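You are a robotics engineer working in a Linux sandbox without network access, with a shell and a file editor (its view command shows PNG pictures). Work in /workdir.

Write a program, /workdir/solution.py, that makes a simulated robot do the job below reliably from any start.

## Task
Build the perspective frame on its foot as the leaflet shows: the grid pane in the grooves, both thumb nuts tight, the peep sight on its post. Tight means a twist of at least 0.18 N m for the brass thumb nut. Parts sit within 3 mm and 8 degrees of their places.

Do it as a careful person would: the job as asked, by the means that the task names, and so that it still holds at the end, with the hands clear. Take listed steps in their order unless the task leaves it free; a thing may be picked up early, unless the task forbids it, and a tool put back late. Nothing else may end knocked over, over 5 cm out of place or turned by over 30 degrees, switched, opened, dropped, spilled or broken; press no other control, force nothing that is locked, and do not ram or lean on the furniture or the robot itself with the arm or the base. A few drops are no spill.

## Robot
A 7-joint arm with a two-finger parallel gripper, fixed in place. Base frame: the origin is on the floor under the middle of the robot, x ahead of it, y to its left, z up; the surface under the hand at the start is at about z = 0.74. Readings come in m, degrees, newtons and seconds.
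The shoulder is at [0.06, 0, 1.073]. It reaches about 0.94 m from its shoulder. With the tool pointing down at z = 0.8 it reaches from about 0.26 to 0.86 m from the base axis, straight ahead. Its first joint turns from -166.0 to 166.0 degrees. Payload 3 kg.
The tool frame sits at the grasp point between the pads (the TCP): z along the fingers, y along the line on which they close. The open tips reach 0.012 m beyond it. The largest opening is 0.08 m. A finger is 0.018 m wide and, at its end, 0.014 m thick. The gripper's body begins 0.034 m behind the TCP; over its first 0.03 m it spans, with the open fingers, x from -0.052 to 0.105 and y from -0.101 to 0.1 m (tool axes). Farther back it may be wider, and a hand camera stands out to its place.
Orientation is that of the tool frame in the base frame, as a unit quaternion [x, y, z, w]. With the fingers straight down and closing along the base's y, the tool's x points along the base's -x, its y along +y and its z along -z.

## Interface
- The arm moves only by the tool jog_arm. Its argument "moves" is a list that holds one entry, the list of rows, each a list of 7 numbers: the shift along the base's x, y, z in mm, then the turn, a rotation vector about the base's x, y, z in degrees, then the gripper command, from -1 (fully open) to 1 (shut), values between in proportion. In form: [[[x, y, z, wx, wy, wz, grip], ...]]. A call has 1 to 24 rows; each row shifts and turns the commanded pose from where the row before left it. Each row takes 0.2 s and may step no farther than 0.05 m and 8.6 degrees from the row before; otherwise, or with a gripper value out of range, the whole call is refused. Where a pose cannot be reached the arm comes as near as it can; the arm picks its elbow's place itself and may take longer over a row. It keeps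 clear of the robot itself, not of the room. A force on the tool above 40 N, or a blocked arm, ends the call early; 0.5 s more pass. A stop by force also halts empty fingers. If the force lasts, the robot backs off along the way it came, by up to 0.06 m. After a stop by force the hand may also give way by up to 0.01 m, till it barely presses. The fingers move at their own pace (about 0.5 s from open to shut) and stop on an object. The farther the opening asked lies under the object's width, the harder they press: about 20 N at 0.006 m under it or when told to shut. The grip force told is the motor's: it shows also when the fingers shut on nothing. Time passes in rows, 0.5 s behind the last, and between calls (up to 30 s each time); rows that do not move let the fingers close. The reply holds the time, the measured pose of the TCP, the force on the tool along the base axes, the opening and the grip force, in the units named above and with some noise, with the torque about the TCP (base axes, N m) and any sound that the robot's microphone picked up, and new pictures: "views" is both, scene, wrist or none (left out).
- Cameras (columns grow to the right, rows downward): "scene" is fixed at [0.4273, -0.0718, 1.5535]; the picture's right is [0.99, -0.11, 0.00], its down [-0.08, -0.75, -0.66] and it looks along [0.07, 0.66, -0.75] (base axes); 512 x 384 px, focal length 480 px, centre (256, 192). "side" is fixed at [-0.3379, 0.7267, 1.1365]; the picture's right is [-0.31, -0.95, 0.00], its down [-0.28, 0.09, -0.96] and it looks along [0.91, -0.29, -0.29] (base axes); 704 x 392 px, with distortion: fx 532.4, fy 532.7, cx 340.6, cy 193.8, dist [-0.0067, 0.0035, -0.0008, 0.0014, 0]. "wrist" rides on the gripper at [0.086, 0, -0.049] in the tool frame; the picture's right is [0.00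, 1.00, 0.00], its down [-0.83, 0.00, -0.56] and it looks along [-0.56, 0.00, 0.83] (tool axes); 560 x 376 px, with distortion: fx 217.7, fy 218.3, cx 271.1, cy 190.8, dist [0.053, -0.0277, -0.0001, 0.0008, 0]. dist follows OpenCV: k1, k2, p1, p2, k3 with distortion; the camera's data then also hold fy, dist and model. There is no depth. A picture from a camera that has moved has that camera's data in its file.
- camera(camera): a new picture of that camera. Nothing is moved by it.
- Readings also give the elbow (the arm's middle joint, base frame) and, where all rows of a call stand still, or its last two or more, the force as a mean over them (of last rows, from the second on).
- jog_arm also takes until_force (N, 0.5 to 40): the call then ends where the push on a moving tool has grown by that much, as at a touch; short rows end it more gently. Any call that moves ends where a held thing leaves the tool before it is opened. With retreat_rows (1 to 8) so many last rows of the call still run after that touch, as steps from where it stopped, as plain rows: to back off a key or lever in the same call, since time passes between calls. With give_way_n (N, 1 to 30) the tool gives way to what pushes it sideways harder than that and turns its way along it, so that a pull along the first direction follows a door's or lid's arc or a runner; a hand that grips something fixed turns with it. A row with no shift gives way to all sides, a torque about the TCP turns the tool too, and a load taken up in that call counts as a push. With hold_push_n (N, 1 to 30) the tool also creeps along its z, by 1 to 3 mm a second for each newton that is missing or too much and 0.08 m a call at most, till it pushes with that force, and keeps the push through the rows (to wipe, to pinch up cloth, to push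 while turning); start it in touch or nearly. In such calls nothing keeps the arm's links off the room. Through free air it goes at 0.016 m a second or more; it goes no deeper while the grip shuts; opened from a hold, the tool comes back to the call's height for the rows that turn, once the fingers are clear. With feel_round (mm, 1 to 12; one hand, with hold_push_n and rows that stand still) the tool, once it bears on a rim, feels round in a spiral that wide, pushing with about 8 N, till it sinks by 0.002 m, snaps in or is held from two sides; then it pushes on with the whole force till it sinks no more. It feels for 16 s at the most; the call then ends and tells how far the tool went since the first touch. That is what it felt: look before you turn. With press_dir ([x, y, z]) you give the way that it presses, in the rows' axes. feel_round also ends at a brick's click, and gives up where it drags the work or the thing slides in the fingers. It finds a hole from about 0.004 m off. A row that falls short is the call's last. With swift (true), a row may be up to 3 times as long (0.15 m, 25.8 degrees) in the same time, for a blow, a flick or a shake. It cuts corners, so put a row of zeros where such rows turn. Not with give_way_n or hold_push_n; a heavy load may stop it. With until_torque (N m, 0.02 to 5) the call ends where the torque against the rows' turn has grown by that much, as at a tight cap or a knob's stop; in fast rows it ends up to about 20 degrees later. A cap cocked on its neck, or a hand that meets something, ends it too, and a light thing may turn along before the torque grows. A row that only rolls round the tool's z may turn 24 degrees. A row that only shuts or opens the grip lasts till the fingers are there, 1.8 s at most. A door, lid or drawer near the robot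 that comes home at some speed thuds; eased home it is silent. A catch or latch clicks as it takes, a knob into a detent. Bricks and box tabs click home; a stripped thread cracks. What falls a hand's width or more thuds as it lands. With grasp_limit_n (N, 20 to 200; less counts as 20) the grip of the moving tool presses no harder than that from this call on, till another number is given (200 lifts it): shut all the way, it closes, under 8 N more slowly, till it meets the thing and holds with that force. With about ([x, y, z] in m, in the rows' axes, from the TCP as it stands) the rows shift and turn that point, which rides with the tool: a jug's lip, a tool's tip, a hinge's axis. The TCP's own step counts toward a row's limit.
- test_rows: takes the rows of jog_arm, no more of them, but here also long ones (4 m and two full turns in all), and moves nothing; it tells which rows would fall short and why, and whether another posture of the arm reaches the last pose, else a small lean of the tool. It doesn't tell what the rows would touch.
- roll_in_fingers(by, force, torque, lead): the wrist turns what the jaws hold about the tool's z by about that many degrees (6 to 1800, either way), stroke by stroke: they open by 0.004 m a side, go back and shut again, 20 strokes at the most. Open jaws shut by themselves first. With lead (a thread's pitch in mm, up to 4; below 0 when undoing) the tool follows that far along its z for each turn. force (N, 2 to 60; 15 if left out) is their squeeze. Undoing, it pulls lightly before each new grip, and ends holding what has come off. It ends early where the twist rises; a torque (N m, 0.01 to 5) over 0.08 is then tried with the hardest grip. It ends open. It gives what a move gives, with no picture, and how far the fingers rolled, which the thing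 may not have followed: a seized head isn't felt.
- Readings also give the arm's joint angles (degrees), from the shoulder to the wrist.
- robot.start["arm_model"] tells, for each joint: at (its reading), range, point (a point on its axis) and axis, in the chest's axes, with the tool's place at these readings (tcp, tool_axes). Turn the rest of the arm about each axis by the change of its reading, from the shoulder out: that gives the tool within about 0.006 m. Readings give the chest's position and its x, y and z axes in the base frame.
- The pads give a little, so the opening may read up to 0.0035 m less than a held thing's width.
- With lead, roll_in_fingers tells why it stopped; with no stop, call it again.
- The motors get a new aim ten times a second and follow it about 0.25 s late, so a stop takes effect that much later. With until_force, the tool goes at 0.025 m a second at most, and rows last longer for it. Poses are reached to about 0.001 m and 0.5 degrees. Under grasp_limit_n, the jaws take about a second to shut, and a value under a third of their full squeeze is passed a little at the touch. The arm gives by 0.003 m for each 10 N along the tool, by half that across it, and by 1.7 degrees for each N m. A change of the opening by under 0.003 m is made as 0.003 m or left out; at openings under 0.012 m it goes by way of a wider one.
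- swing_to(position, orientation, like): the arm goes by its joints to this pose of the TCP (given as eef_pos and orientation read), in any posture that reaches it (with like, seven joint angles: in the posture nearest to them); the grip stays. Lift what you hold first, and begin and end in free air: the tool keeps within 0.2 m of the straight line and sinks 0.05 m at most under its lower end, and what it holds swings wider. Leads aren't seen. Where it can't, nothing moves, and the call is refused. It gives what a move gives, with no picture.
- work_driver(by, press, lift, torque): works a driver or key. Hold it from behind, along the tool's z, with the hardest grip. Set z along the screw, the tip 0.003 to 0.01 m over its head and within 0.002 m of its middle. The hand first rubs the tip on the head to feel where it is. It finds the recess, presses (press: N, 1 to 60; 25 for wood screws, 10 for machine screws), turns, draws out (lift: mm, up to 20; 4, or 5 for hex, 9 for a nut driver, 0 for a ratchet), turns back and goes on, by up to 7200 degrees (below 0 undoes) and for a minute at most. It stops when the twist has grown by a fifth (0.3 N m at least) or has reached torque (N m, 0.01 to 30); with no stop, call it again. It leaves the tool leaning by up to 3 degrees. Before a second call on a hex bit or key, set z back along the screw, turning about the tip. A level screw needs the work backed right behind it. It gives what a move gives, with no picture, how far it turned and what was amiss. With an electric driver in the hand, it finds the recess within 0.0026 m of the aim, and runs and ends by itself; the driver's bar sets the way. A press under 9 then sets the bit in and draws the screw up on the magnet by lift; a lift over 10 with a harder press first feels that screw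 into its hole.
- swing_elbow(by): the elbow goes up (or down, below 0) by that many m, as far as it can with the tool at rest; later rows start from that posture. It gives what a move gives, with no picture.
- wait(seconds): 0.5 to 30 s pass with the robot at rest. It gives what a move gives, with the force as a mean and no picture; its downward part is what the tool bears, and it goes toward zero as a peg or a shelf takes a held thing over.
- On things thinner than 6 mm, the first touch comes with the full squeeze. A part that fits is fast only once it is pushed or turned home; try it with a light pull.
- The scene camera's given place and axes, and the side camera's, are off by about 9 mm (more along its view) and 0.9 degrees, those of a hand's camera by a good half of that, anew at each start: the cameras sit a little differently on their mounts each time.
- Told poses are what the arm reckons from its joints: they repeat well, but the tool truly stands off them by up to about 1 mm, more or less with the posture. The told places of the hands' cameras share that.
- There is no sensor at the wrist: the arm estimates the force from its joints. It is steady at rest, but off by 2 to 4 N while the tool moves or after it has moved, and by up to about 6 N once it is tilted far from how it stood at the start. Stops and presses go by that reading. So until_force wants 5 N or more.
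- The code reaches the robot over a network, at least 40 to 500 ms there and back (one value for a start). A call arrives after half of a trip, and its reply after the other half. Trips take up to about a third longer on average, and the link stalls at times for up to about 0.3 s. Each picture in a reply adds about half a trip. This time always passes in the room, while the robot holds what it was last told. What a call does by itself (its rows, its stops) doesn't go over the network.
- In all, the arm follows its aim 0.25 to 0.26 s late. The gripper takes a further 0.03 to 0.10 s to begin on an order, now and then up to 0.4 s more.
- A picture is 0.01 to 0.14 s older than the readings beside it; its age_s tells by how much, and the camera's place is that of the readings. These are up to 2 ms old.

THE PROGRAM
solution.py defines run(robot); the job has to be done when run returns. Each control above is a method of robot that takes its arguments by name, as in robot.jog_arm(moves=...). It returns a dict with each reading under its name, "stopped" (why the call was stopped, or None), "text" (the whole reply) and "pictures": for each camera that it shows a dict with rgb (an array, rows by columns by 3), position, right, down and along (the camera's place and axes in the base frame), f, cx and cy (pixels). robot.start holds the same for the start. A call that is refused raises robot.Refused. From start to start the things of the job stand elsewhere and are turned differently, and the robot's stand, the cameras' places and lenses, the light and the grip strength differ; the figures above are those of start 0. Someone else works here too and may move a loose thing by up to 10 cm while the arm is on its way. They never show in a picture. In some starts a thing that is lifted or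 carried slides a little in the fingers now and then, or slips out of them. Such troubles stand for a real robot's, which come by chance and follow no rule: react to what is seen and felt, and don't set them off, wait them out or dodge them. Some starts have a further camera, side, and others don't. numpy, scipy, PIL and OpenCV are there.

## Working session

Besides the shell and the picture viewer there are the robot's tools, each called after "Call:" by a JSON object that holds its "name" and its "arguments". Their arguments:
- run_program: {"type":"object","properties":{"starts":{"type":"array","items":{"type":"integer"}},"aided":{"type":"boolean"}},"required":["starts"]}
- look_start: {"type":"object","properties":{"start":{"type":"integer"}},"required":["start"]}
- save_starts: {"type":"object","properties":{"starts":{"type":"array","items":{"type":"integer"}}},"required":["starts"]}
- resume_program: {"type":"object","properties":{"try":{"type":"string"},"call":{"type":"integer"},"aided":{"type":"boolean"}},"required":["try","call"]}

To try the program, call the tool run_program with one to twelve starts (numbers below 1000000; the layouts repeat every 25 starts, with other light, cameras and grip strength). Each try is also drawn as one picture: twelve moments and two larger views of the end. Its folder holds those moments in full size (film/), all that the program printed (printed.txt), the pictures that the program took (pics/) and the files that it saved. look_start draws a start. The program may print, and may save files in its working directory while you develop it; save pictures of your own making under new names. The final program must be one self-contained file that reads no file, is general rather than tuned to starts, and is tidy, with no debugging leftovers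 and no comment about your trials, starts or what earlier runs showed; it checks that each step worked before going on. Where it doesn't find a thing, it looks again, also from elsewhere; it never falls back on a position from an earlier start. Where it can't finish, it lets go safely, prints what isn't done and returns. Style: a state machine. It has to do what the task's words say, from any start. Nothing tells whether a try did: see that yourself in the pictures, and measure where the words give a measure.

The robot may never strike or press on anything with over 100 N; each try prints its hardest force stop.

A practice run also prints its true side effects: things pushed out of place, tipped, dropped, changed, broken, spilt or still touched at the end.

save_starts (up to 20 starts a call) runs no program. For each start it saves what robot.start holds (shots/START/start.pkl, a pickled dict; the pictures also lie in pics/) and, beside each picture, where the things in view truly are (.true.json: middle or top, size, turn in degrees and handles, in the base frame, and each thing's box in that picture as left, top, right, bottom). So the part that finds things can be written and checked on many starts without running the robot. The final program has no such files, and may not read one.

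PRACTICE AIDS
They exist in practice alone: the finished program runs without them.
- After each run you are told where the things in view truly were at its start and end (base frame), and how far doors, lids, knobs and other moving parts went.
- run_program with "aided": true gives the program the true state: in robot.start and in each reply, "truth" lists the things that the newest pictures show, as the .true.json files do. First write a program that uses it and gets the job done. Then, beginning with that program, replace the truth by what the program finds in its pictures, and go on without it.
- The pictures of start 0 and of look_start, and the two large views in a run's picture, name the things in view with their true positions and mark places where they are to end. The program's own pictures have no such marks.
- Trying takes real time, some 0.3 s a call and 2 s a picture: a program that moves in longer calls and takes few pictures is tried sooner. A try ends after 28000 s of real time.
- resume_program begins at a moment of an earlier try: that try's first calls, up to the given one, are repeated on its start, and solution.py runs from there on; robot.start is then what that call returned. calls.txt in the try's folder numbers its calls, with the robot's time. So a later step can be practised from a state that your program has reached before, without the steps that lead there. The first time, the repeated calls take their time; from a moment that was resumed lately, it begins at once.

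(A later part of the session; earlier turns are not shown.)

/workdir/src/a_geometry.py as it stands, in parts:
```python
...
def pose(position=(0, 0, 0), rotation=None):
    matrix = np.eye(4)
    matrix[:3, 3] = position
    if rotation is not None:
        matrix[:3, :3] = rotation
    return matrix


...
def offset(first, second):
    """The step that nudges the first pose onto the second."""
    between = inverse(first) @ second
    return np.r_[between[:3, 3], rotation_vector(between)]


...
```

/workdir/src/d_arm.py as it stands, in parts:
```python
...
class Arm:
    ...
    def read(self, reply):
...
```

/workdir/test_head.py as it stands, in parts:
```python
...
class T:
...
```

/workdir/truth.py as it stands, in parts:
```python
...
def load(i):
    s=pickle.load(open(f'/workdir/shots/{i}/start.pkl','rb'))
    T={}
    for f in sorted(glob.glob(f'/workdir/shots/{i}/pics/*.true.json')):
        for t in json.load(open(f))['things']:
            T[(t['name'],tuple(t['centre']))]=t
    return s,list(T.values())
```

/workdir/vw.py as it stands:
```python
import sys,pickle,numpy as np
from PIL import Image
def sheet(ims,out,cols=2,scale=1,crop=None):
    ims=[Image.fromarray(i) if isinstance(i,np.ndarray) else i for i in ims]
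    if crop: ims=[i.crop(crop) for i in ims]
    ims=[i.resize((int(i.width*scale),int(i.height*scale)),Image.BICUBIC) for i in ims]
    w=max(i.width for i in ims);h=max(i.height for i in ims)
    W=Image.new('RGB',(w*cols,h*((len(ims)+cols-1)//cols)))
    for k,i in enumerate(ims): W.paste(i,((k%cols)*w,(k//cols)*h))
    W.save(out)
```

Call:
{"name": "run_program", "arguments": {"starts": [112,113,114,115,116,118,119,120,121,122,123,124], "aided": true}}

```text
start 112: the program ran to its end; ended at 37 s after 18 calls; force stops 0; side effects: none; picture: runs/009_start112/film.png
truly, at the start (base frame, m): lipped sill middle [0.449, 0.605, 0.761], turned 45.0 degrees; head rail middle [0.315, 0.557, 0.758], turned 43.0 degrees; grooved stile middle [0.32, 0.663, 0.807], turned -45.0 degrees; grooved stile middle [0.391, 0.734, 0.807], turned -45.0 degrees; grid pane middle [0.803, 0.378, 0.81], turned -45.0 degrees; sight post middle [0.711, 0.343, 0.791], turned -45.0 degrees; peep sight middle [0.563, 0.23, 0.746], turned -46.0 degrees; brass thumb nut middle [0.555, 0.322, 0.759], turned 59.0 degrees; brass thumb nut middle [0.628, 0.193, 0.75], turned 169.0 degrees
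truly, at the end (base frame, m): lipped sill middle [0.449, 0.605, 0.761], turned 45.0 degrees; head rail middle [0.315, 0.557, 0.758], turned 43.0 degrees; grooved stile middle [0.32, 0.663, 0.807], turned -45.0 degrees; grooved stile middle [0.391, 0.734, 0.807], turned -45.0 degrees; grid pane middle [0.803, 0.378, 0.81], turned -45.0 degrees; sight post middle [0.711, 0.343, 0.791], turned -45.0 degrees; peep sight middle [0.563, 0.23, 0.746], turned -46.0 degrees; brass thumb nut middle [0.555, 0.322, 0.759], turned 59.0 degrees; brass thumb nut middle [0.628, 0.193, 0.75], turned 169.0 degrees; frame foot middle [0.569, 0.484, 0.835], turned -45.0 degrees; frame parts board middle [0.569, 0.484, 0.757], turned -45.0 degrees

start 113: the program ran to its end; ended at 33 s after 18 calls; force stops 0; side effects: none; picture: runs/009_start113/film.png
truly, at the start (base frame, m): lipped sill middle [0.414, 0.64, 0.761], turned 45.0 degrees; head rail middle [0.345, 0.658, 0.758], turned -132.0 degrees; grooved stile middle [0.285, 0.698, 0.807], turned -45.0 degrees; grooved stile middle [0.355, 0.769, 0.807], turned -45.0 degrees; grid pane middle [0.767, 0.414, 0.81], turned -45.0 degrees; sight post middle [0.675, 0.378, 0.791], turned -45.0 degrees; peep sight middle [0.606, 0.255, 0.774], turned -92.0 degrees; brass thumb nut middle [0.539, 0.276, 0.749], turned -179.0 degrees; brass thumb nut middle [0.773, 0.258, 0.748], turned -48.0 degrees
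truly, at the end (base frame, m): lipped sill middle [0.414, 0.64, 0.761], turned 45.0 degrees; head rail middle [0.345, 0.658, 0.758], turned -132.0 degrees; grooved stile middle [0.285, 0.698, 0.807], turned -45.0 degrees; grooved stile middle [0.355, 0.769, 0.807], turned -45.0 degrees; grid pane middle [0.767, 0.414, 0.81], turned -45.0 degrees; sight post middle [0.675, 0.378, 0.791], turned -45.0 degrees; peep sight middle [0.606, 0.255, 0.774], turned -92.0 degrees; brass thumb nut middle [0.539, 0.276, 0.749], turned -179.0 degrees; brass thumb nut middle [0.773, 0.258, 0.748], turned -48.0 degrees; frame foot middle [0.534, 0.52, 0.835], turned -45.0 degrees; frame parts board middle [0.534, 0.52, 0.757], turned -45.0 degrees

start 114: the program ran to its end; ended at 31 s after 18 calls; force stops 0; side effects: none; picture: runs/009_start114/film.png
truly, at the start (base frame, m): lipped sill middle [0.414, 0.711, 0.761], turned 45.0 degrees; head rail middle [0.254, 0.657, 0.758], turned 57.0 degrees; grooved stile middle [0.285, 0.769, 0.807], turned -45.0 degrees; grooved stile middle [0.355, 0.84, 0.807], turned -45.0 degrees; grid pane middle [0.767, 0.484, 0.81], turned -45.0 degrees; sight post middle [0.675, 0.449, 0.791], turned -45.0 degrees; peep sight middle [0.747, 0.383, 0.774], turned 56.0 degrees; brass thumb nut middle [0.692, 0.276, 0.759], turned -157.0 degrees; brass thumb nut middle [0.612, 0.346, 0.759], turned 80.0 degrees
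truly, at the end (base frame, m): lipped sill middle [0.414, 0.711, 0.761], turned 45.0 degrees; head rail middle [0.254, 0.657, 0.758], turned 57.0 degrees; grooved stile middle [0.285, 0.769, 0.807], turned -45.0 degrees; grooved stile middle [0.355, 0.84, 0.807], turned -45.0 degrees; grid pane middle [0.767, 0.484, 0.81], turned -45.0 degrees; sight post middle [0.675, 0.449, 0.791], turned -45.0 degrees; peep sight middle [0.747, 0.383, 0.774], turned 56.0 degrees; brass thumb nut middle [0.692, 0.276, 0.759], turned -157.0 degrees; brass thumb nut middle [0.612, 0.346, 0.759], turned 80.0 degrees; frame foot middle [0.534, 0.59, 0.835], turned -45.0 degrees; frame parts board middle [0.534, 0.59, 0.757], turned -45.0 degrees

start 115: the program ran to its end; ended at 32 s after 18 calls; force stops 0; side effects: none; picture: runs/009_start115/film.png
truly, at the start (base frame, m): lipped sill middle [0.409, 0.588, 0.761], turned -158.0 degrees; head rail middle [0.413, 0.785, 0.758], turned -42.0 degrees; grooved stile middle [0.32, 0.663, 0.807], turned -45.0 degrees; grooved stile middle [0.391, 0.734, 0.807], turned -45.0 degrees; grid pane middle [0.803, 0.378, 0.81], turned -45.0 degrees; sight post middle [0.711, 0.343, 0.791], turned -45.0 degrees; peep sight middle [0.552, 0.316, 0.774], turned -36.0 degrees; brass thumb nut middle [0.717, 0.267, 0.759], turned 96.0 degrees; brass thumb nut middle [0.762, 0.352, 0.759], turned 91.0 degrees; frame foot middle [0.569, 0.484, 0.835], turned -45.0 degrees; frame parts board middle [0.569, 0.484, 0.757], turned -45.0 degrees
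truly, at the end (base frame, m): lipped sill middle [0.409, 0.588, 0.761], turned -158.0 degrees; head rail middle [0.413, 0.785, 0.758], turned -42.0 degrees; grooved stile middle [0.32, 0.663, 0.807], turned -45.0 degrees; grooved stile middle [0.391, 0.734, 0.807], turned -45.0 degrees; grid pane middle [0.803, 0.378, 0.81], turned -45.0 degrees; sight post middle [0.711, 0.343, 0.791], turned -45.0 degrees; peep sight middle [0.552, 0.316, 0.774], turned -36.0 degrees; brass thumb nut middle [0.717, 0.267, 0.759], turned 96.0 degrees; brass thumb nut middle [0.762, 0.352, 0.759], turned 91.0 degrees; frame foot middle [0.569, 0.484, 0.835], turned -45.0 degrees; frame parts board middle [0.569, 0.484, 0.757], turned -45.0 degrees

start 116: the program ran to its end; ended at 32 s after 18 calls; force stops 0; side effects: none; picture: runs/009_start116/film.png
truly, at the start (base frame, m): lipped sill middle [0.402, 0.699, 0.761], turned 32.0 degrees; head rail middle [0.332, 0.721, 0.758], turned 45.0 degrees; grooved stile middle [0.249, 0.734, 0.807], turned -45.0 degrees; grooved stile middle [0.32, 0.804, 0.807], turned -45.0 degrees; grid pane middle [0.732, 0.449, 0.81], turned -45.0 degrees; sight post middle [0.64, 0.414, 0.791], turned -45.0 degrees; peep sight middle [0.439, 0.414, 0.774], turned -162.0 degrees; brass thumb nut middle [0.771, 0.333, 0.752], turned 93.0 degrees; brass thumb nut middle [0.619, 0.291, 0.759], turned -118.0 degrees; frame foot middle [0.499, 0.555, 0.835], turned -45.0 degrees; frame parts board middle [0.499, 0.555, 0.757], turned -45.0 degrees
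truly, at the end (base frame, m): lipped sill middle [0.402, 0.699, 0.761], turned 32.0 degrees; head rail middle [0.332, 0.721, 0.758], turned 45.0 degrees; grooved stile middle [0.249, 0.734, 0.807], turned -45.0 degrees; grooved stile middle [0.32, 0.804, 0.807], turned -45.0 degrees; grid pane middle [0.732, 0.449, 0.81], turned -45.0 degrees; sight post middle [0.64, 0.414, 0.791], turned -45.0 degrees; peep sight middle [0.439, 0.414, 0.774], turned -162.0 degrees; brass thumb nut middle [0.771, 0.333, 0.752], turned 93.0 degrees; brass thumb nut middle [0.619, 0.291, 0.759], turned -118.0 degrees; frame foot middle [0.499, 0.555, 0.835], turned -45.0 degrees; frame parts board middle [0.499, 0.555, 0.757], turned -45.0 degrees

start 118: the program ran to its end; ended at 29 s after 18 calls; force stops 0; side effects: none; picture: runs/009_start118/film.png
truly, at the start (base frame, m): lipped sill middle [0.343, 0.711, 0.761], turned 45.0 degrees; head rail middle [0.297, 0.757, 0.758], turned 45.0 degrees; grooved stile middle [0.214, 0.769, 0.807], turned -45.0 degrees; grooved stile middle [0.285, 0.84, 0.807], turned -45.0 degrees; grid pane middle [0.696, 0.484, 0.81], turned -45.0 degrees; sight post middle [0.605, 0.449, 0.791], turned -45.0 degrees; peep sight middle [0.67, 0.445, 0.774], turned -75.0 degrees; brass thumb nut middle [0.531, 0.305, 0.759], turned 176.0 degrees; brass thumb nut middle [0.682, 0.342, 0.759], turned 176.0 degrees; frame foot middle [0.463, 0.59, 0.835], turned -45.0 degrees; frame parts board middle [0.463, 0.59, 0.757], turned -45.0 degrees
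truly, at the end (base frame, m): lipped sill middle [0.343, 0.711, 0.761], turned 45.0 degrees; head rail middle [0.297, 0.757, 0.758], turned 45.0 degrees; grooved stile middle [0.214, 0.769, 0.807], turned -45.0 degrees; grooved stile middle [0.285, 0.84, 0.807], turned -45.0 degrees; grid pane middle [0.696, 0.484, 0.81], turned -45.0 degrees; sight post middle [0.605, 0.449, 0.791], turned -45.0 degrees; peep sight middle [0.67, 0.445, 0.774], turned -75.0 degrees; brass thumb nut middle [0.531, 0.305, 0.759], turned 176.0 degrees; brass thumb nut middle [0.682, 0.342, 0.759], turned 176.0 degrees; frame foot middle [0.463, 0.59, 0.835], turned -45.0 degrees; frame parts board middle [0.463, 0.59, 0.757], turned -45.0 degrees

start 119: the program ran to its end; ended at 36 s after 18 calls; force stops 0; side effects: none; picture: runs/009_start119/film.png
truly, at the start (base frame, m): lipped sill middle [0.414, 0.64, 0.761], turned 45.0 degrees; head rail middle [0.368, 0.686, 0.758], turned 45.0 degrees; grooved stile middle [0.285, 0.698, 0.807], turned -45.0 degrees; grooved stile middle [0.355, 0.769, 0.807], turned -45.0 degrees; grid pane middle [0.767, 0.414, 0.81], turned -45.0 degrees; sight post middle [0.675, 0.378, 0.791], turned -45.0 degrees; peep sight middle [0.506, 0.33, 0.774], turned -125.0 degrees; brass thumb nut middle [0.774, 0.349, 0.759], turned 40.0 degrees; brass thumb nut middle [0.721, 0.241, 0.759], turned 138.0 degrees; frame foot middle [0.534, 0.52, 0.835], turned -45.0 degrees; frame parts board middle [0.534, 0.52, 0.757], turned -45.0 degrees
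truly, at the end (base frame, m): lipped sill middle [0.414, 0.64, 0.761], turned 45.0 degrees; head rail middle [0.368, 0.686, 0.758], turned 45.0 degrees; grooved stile middle [0.285, 0.698, 0.807], turned -45.0 degrees; grooved stile middle [0.355, 0.769, 0.807], turned -45.0 degrees; grid pane middle [0.767, 0.414, 0.81], turned -45.0 degrees; sight post middle [0.675, 0.378, 0.791], turned -45.0 degrees; peep sight middle [0.506, 0.33, 0.774], turned -125.0 degrees; brass thumb nut middle [0.774, 0.349, 0.759], turned 40.0 degrees; brass thumb nut middle [0.721, 0.241, 0.759], turned 138.0 degrees; frame foot middle [0.534, 0.52, 0.835], turned -45.0 degrees; frame parts board middle [0.534, 0.52, 0.757], turned -45.0 degrees

start 120: the program ran to its end; ended at 36 s after 18 calls; force stops 0; side effects: none; picture: runs/009_start120/film.png
truly, at the start (base frame, m): lipped sill middle [0.414, 0.64, 0.761], turned 45.0 degrees; head rail middle [0.361, 0.706, 0.758], turned -132.0 degrees; grooved stile middle [0.285, 0.698, 0.807], turned -45.0 degrees; grooved stile middle [0.355, 0.769, 0.807], turned -45.0 degrees; grid pane middle [0.767, 0.414, 0.81], turned -45.0 degrees; sight post middle [0.675, 0.378, 0.791], turned -45.0 degrees; peep sight middle [0.523, 0.327, 0.774], turned 105.0 degrees; brass thumb nut middle [0.67, 0.305, 0.759], turned -172.0 degrees; brass thumb nut middle [0.698, 0.192, 0.753], turned -135.0 degrees; frame foot middle [0.534, 0.52, 0.835], turned -45.0 degrees; frame parts board middle [0.534, 0.52, 0.757], turned -45.0 degrees
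truly, at the end (base frame, m): lipped sill middle [0.414, 0.64, 0.761], turned 45.0 degrees; head rail middle [0.361, 0.706, 0.758], turned -132.0 degrees; grooved stile middle [0.285, 0.698, 0.807], turned -45.0 degrees; grooved stile middle [0.355, 0.769, 0.807], turned -45.0 degrees; grid pane middle [0.767, 0.414, 0.81], turned -45.0 degrees; sight post middle [0.675, 0.378, 0.791], turned -45.0 degrees; peep sight middle [0.523, 0.327, 0.774], turned 105.0 degrees; brass thumb nut middle [0.67, 0.305, 0.759], turned -172.0 degrees; brass thumb nut middle [0.698, 0.192, 0.753], turned -135.0 degrees; frame foot middle [0.534, 0.52, 0.835], turned -45.0 degrees; frame parts board middle [0.534, 0.52, 0.757], turned -45.0 degrees

start 121: the program ran to its end; ended at 31 s after 18 calls; force stops 0; side effects: none; picture: runs/009_start121/film.png
truly, at the start (base frame, m): lipped sill middle [0.378, 0.675, 0.761], turned 45.0 degrees; head rail middle [0.259, 0.669, 0.758], turned -144.0 degrees; grooved stile middle [0.249, 0.734, 0.807], turned -45.0 degrees; grooved stile middle [0.32, 0.804, 0.807], turned -45.0 degrees; grid pane middle [0.732, 0.449, 0.81], turned -45.0 degrees; sight post middle [0.64, 0.414, 0.791], turned -45.0 degrees; peep sight middle [0.419, 0.366, 0.754], turned 57.0 degrees; brass thumb nut middle [0.758, 0.288, 0.747], turned -63.0 degrees; brass thumb nut middle [0.7, 0.263, 0.752], turned -108.0 degrees; frame foot middle [0.499, 0.555, 0.835], turned -45.0 degrees
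truly, at the end (base frame, m): lipped sill middle [0.378, 0.675, 0.761], turned 45.0 degrees; head rail middle [0.259, 0.669, 0.758], turned -144.0 degrees; grooved stile middle [0.249, 0.734, 0.807], turned -45.0 degrees; grooved stile middle [0.32, 0.804, 0.807], turned -45.0 degrees; grid pane middle [0.732, 0.449, 0.81], turned -45.0 degrees; sight post middle [0.64, 0.414, 0.791], turned -45.0 degrees; peep sight middle [0.419, 0.366, 0.754], turned 57.0 degrees; brass thumb nut middle [0.758, 0.288, 0.747], turned -63.0 degrees; brass thumb nut middle [0.7, 0.263, 0.752], turned -108.0 degrees; frame foot middle [0.499, 0.555, 0.835], turned -45.0 degrees; frame parts board middle [0.499, 0.555, 0.757], turned -45.0 degrees

start 122: the program ran to its end; ended at 30 s after 18 calls; force stops 0; side effects: none; picture: runs/009_start122/film.png
truly, at the start (base frame, m): lipped sill middle [0.378, 0.675, 0.761], turned 45.0 degrees; head rail middle [0.332, 0.721, 0.758], turned 45.0 degrees; grooved stile middle [0.249, 0.734, 0.807], turned -45.0 degrees; grooved stile middle [0.32, 0.804, 0.807], turned -45.0 degrees; grid pane middle [0.732, 0.449, 0.81], turned -45.0 degrees; sight post middle [0.64, 0.414, 0.791], turned -45.0 degrees; peep sight middle [0.438, 0.32, 0.746], turned -51.0 degrees; brass thumb nut middle [0.577, 0.244, 0.75], turned -104.0 degrees; brass thumb nut middle [0.674, 0.312, 0.759], turned -153.0 degrees
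truly, at the end (base frame, m): lipped sill middle [0.378, 0.675, 0.761], turned 45.0 degrees; head rail middle [0.332, 0.721, 0.758], turned 45.0 degrees; grooved stile middle [0.249, 0.734, 0.807], turned -45.0 degrees; grooved stile middle [0.32, 0.804, 0.807], turned -45.0 degrees; grid pane middle [0.732, 0.449, 0.81], turned -45.0 degrees; sight post middle [0.64, 0.414, 0.791], turned -45.0 degrees; peep sight middle [0.438, 0.32, 0.746], turned -51.0 degrees; brass thumb nut middle [0.577, 0.244, 0.75], turned -104.0 degrees; brass thumb nut middle [0.674, 0.312, 0.759], turned -153.0 degrees; frame foot middle [0.499, 0.555, 0.835], turned -45.0 degrees; frame parts board middle [0.499, 0.555, 0.757], turned -45.0 degrees

start 123: the program ran to its end; ended at 33 s after 18 calls; force stops 0; side effects: none; picture: runs/009_start123/film.png
truly, at the start (base frame, m): lipped sill middle [0.449, 0.605, 0.761], turned 45.0 degrees; head rail middle [0.403, 0.651, 0.758], turned 45.0 degrees; grooved stile middle [0.32, 0.663, 0.807], turned -45.0 degrees; grooved stile middle [0.391, 0.734, 0.807], turned -45.0 degrees; grid pane middle [0.803, 0.378, 0.81], turned -45.0 degrees; sight post middle [0.711, 0.343, 0.791], turned -45.0 degrees; peep sight middle [0.607, 0.301, 0.774], turned -15.0 degrees; brass thumb nut middle [0.831, 0.411, 0.759], turned 80.0 degrees; brass thumb nut middle [0.803, 0.284, 0.759], turned 176.0 degrees; frame foot middle [0.569, 0.484, 0.835], turned -45.0 degrees; frame parts board middle [0.569, 0.484, 0.757], turned -45.0 degrees
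truly, at the end (base frame, m): lipped sill middle [0.449, 0.605, 0.761], turned 45.0 degrees; head rail middle [0.403, 0.651, 0.758], turned 45.0 degrees; grooved stile middle [0.32, 0.663, 0.807], turned -45.0 degrees; grooved stile middle [0.391, 0.734, 0.807], turned -45.0 degrees; grid pane middle [0.803, 0.378, 0.81], turned -45.0 degrees; sight post middle [0.711, 0.343, 0.791], turned -45.0 degrees; peep sight middle [0.607, 0.301, 0.774], turned -15.0 degrees; brass thumb nut middle [0.831, 0.411, 0.759], turned 80.0 degrees; brass thumb nut middle [0.803, 0.284, 0.759], turned 176.0 degrees; frame foot middle [0.569, 0.484, 0.835], turned -45.0 degrees; frame parts board middle [0.569, 0.484, 0.757], turned -45.0 degrees

start 124: the program ran to its end; ended at 32 s after 18 calls; force stops 0; side effects: none; picture: runs/009_start124/film.png
truly, at the start (base frame, m): lipped sill middle [0.414, 0.64, 0.761], turned 45.0 degrees; head rail middle [0.395, 0.723, 0.758], turned 42.0 degrees; grooved stile middle [0.285, 0.698, 0.807], turned -45.0 degrees; grooved stile middle [0.355, 0.769, 0.807], turned -45.0 degrees; grid pane middle [0.767, 0.414, 0.81], turned -45.0 degrees; sight post middle [0.675, 0.378, 0.791], turned -45.0 degrees; peep sight middle [0.6, 0.274, 0.774], turned -16.0 degrees; brass thumb nut middle [0.713, 0.276, 0.759], turned 149.0 degrees; brass thumb nut middle [0.684, 0.23, 0.759], turned 26.0 degrees; frame foot middle [0.534, 0.52, 0.835], turned -45.0 degrees; frame parts board middle [0.534, 0.52, 0.757], turned -45.0 degrees
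truly, at the end (base frame, m): lipped sill middle [0.414, 0.64, 0.761], turned 45.0 degrees; head rail middle [0.395, 0.723, 0.758], turned 42.0 degrees; grooved stile middle [0.285, 0.698, 0.807], turned -45.0 degrees; grooved stile middle [0.355, 0.769, 0.807], turned -45.0 degrees; grid pane middle [0.767, 0.414, 0.81], turned -45.0 degrees; sight post middle [0.675, 0.378, 0.791], turned -45.0 degrees; peep sight middle [0.6, 0.274, 0.774], turned -16.0 degrees; brass thumb nut middle [0.713, 0.276, 0.759], turned 149.0 degrees; brass thumb nut middle [0.684, 0.23, 0.759], turned 26.0 degrees; frame foot middle [0.534, 0.52, 0.835], turned -45.0 degrees; frame parts board middle [0.534, 0.52, 0.757], turned -45.0 degrees
```

```bash
cd /workdir && python3 - <<'E'
import pickle,glob
exec(open('/workdir/src/a_geometry.py').read())
from vw import *
np.set_printoptions(precision=4,suppress=True,linewidth=200)
a=math.radians(34.2)
M0=pose((0.0858,0,-0.0484),np.c_[Y,[-math.cos(a),0,-math.sin(a)],[-math.sin(a),0,math.cos(a)]])
ims=[];al=[]
for f in sorted(glob.glob('runs/00[89]_*/log.pkl')):
    L=pickle.load(open(f,'rb')); o=[]
    for n,r in L:
        if n=='view':
            w=r['pictures']['wrist']; T=pose(r['eef_pos'],Rotation.from_quat(r['orientation']).as_matrix())
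            C=pose(w['position'],np.c_[w['right'],w['down'],w['along']]); o.append(offset(T@M0,C)[3:])
    al.append(np.mean(o,0)*1000)
    ims.append(L[-2][1]['pictures']['wrist']['rgb'][::-1,::-1].copy())
print(np.mean(al,0),np.std(al,0))
sheet(ims,'v/a.png',4,0.85)
E
```

```text
[-0.4459  0.0017 -0.0077] [0.4585 0.6916 1.0712]
```

View /workdir/v/a.png

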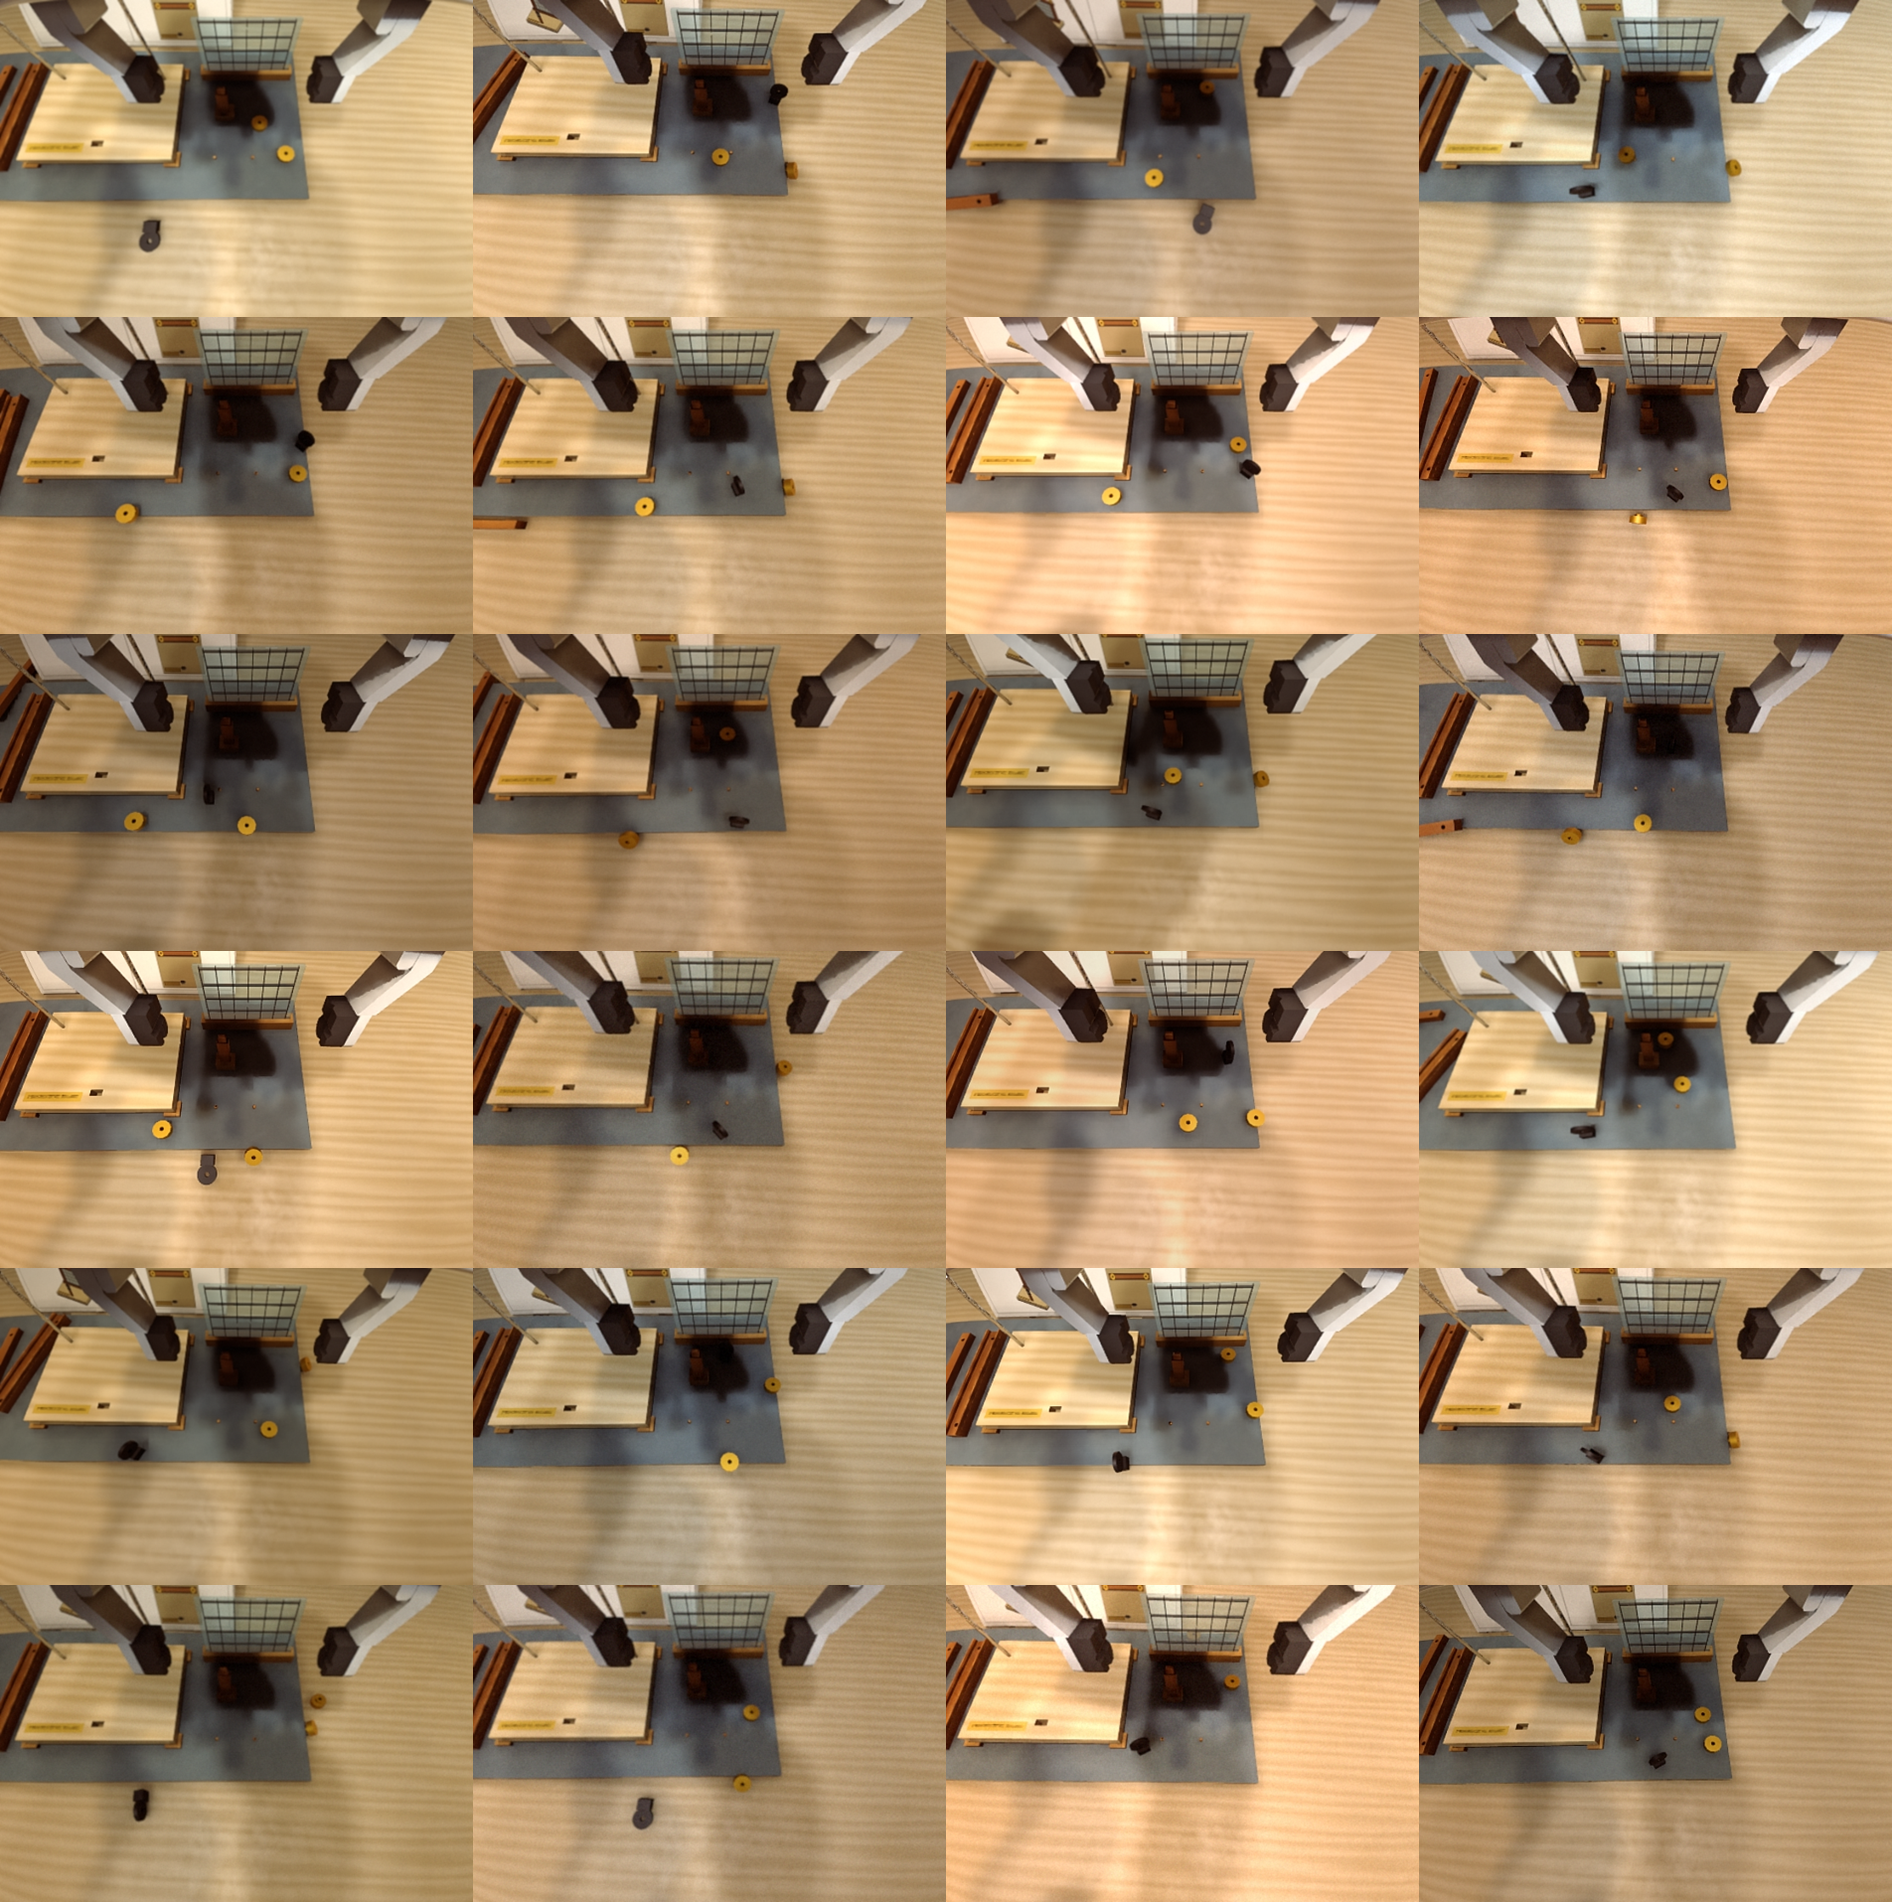

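```bash
cd /workdir && python3 - <<'E'
import pickle,glob
from vw import *
L=pickle.load(open('runs/008_start102/log.pkl','rb'))
sheet([r['pictures']['wrist']['rgb'][::-1,::-1].copy() for n,r in L if n=='view'],'v/a.png',3,1.0)
sheet([pickle.load(open(f,'rb'))[0][1]['pictures']['scene']['rgb'] for f in sorted(glob.glob('runs/00[89]_*/log.pkl'))],'v/b.png',6,0.5)
E
```

```text
(no output)
```

View /workdir/v/a.png

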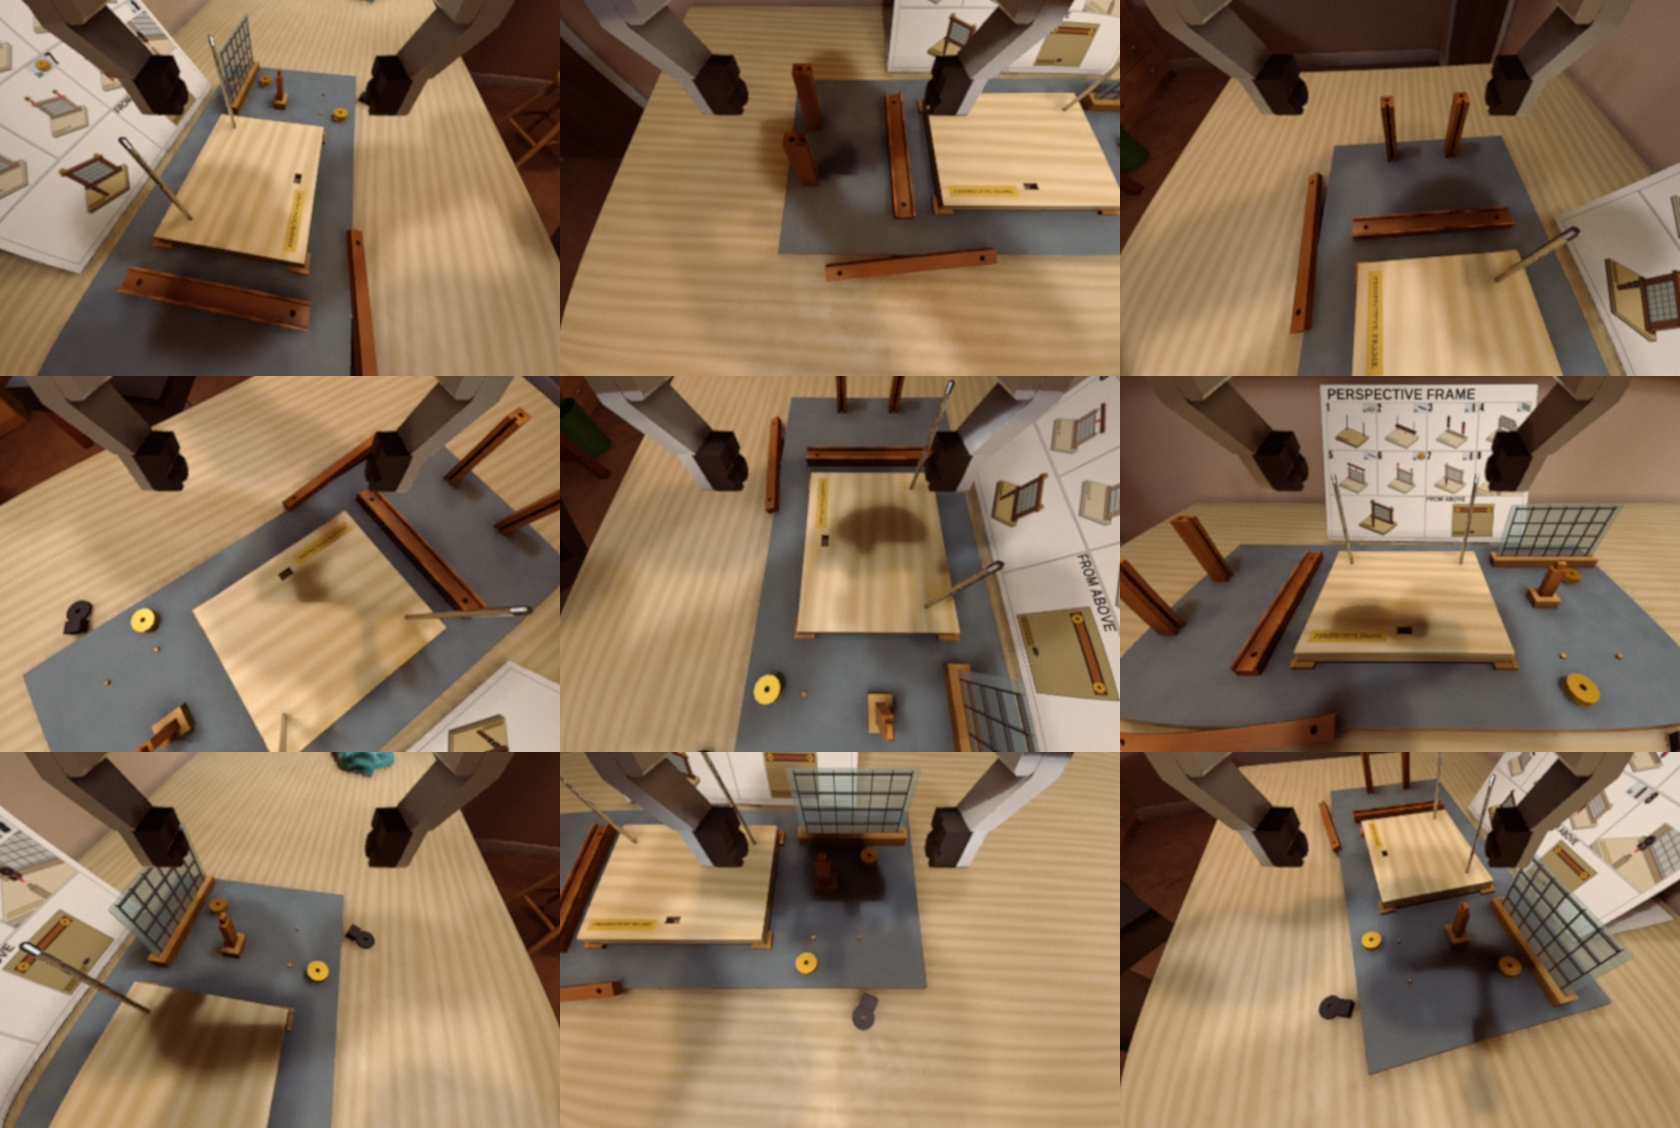

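View /workdir/v/b.png

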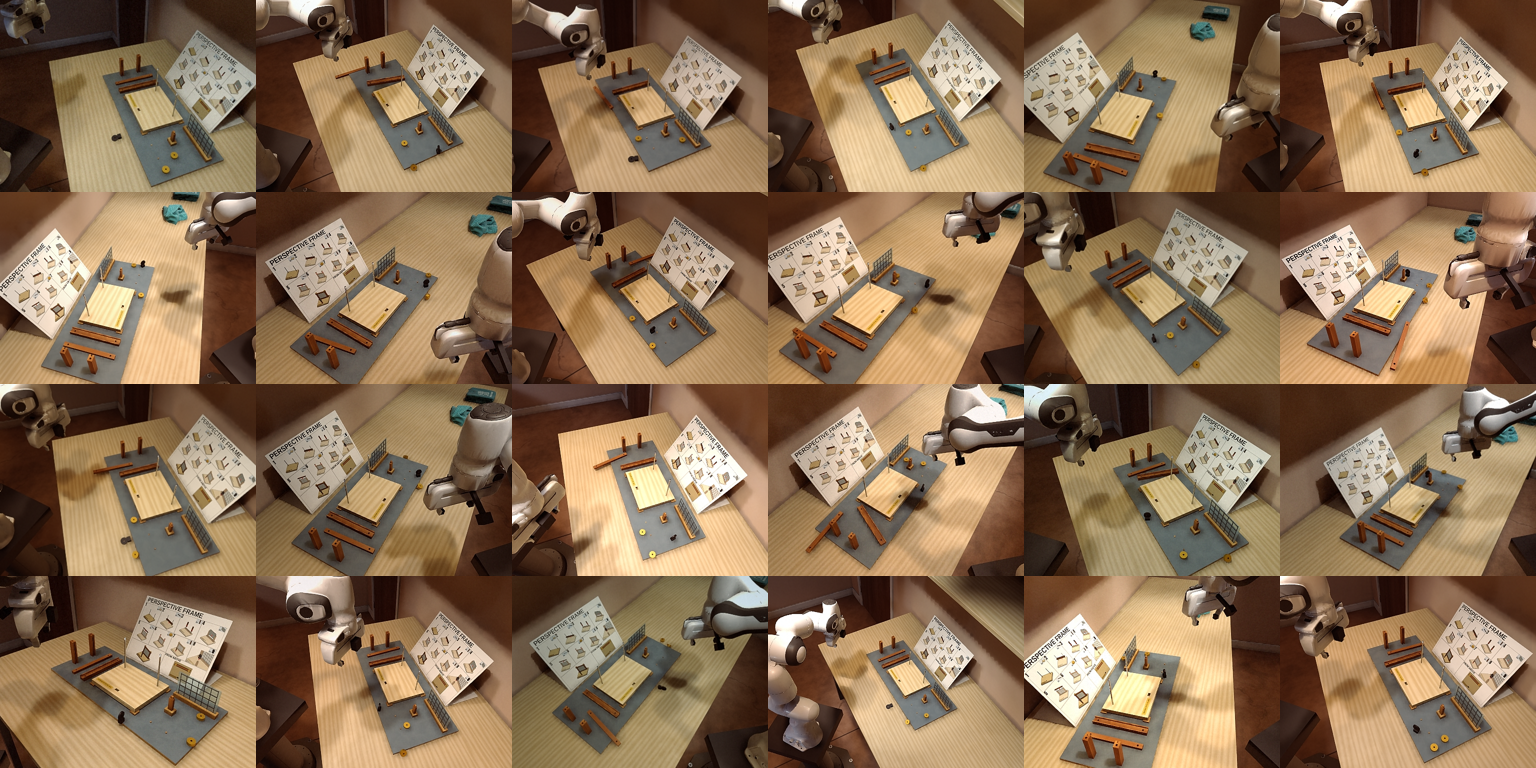

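```bash
cd /workdir && python3 -c "
import pickle
D=pickle.load(open('dims.pkl','rb'))[0]
print({k:round(float(v),2) for k,v in D.items()})
from vw import *
L=dict(pickle.load(open('runs/005_start0/log.pkl','rb')))
sheet([L[n]['pictures']['wrist']['rgb'][::-1,::-1].copy() for n in ('sill','sill2','stile2','post2','sight2','sight4')],'v/a.png',3,1.15)
"
```

```text
{'bw': 679.59, 'bd': 309.68, 'bt': 12.0, 'fw': 239.79, 'fd': 189.89, 'ftop': 36.0, 'fbot': 16.0, 'rodx': 90.0, 'rody': 60.0, 'rodd': 5.93, 'rodtop': 177.81, 'thr': 166.0, 'mx': -0.01, 'my': -67.95, 'mw': 18.84, 'md': 10.5, 'l0': -109.97, 'l1': -19.99, 'l2': -82.85, 'l3': -66.72, 'sl': 217.05, 'sw': 26.61, 'sh': 17.99, 'sf': 10.72, 'si': 21.94, 'shx': 90.36, 'shd': 6.86, 'rl': 215.92, 'rw': 17.76, 'rh': 12.0, 'rhx': 90.07, 'rhd': 7.01, 'tw': 22.82, 'td': 17.76, 'th': 110.0, 'tg': 5.09, 'tgd': 6.06, 'thx': -2.59, 'thd': 7.05, 'pw': 17.91, 'pd': 9.86, 'ph': 60.74, 'ptw': 10.86, 'ptd': 5.91, 'pth': 70.19, 'nd': 27.83, 'nh': 14.0, 'nhd': 6.64, 'kw': 19.99, 'kd': 13.71, 'kh': 15.86, 'kD': 29.98, 'kt': 5.23, 'kz': 28.89, 'khd': 6.99, 'gx': 24.0, 'gz': 24.07, 'gz0': 6.48, 'gw': 163.0, 'gh': 109.0, 'rkw': 175.35, 'rkd': 22.27, 'rkh': 30.33, 'rky': 89.24, 'rkx': 240.25, 'sow': 33.72, 'sod': 26.01, 'soh': 28.49, 'sox': 200.11, 'soy': -0.15}
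```

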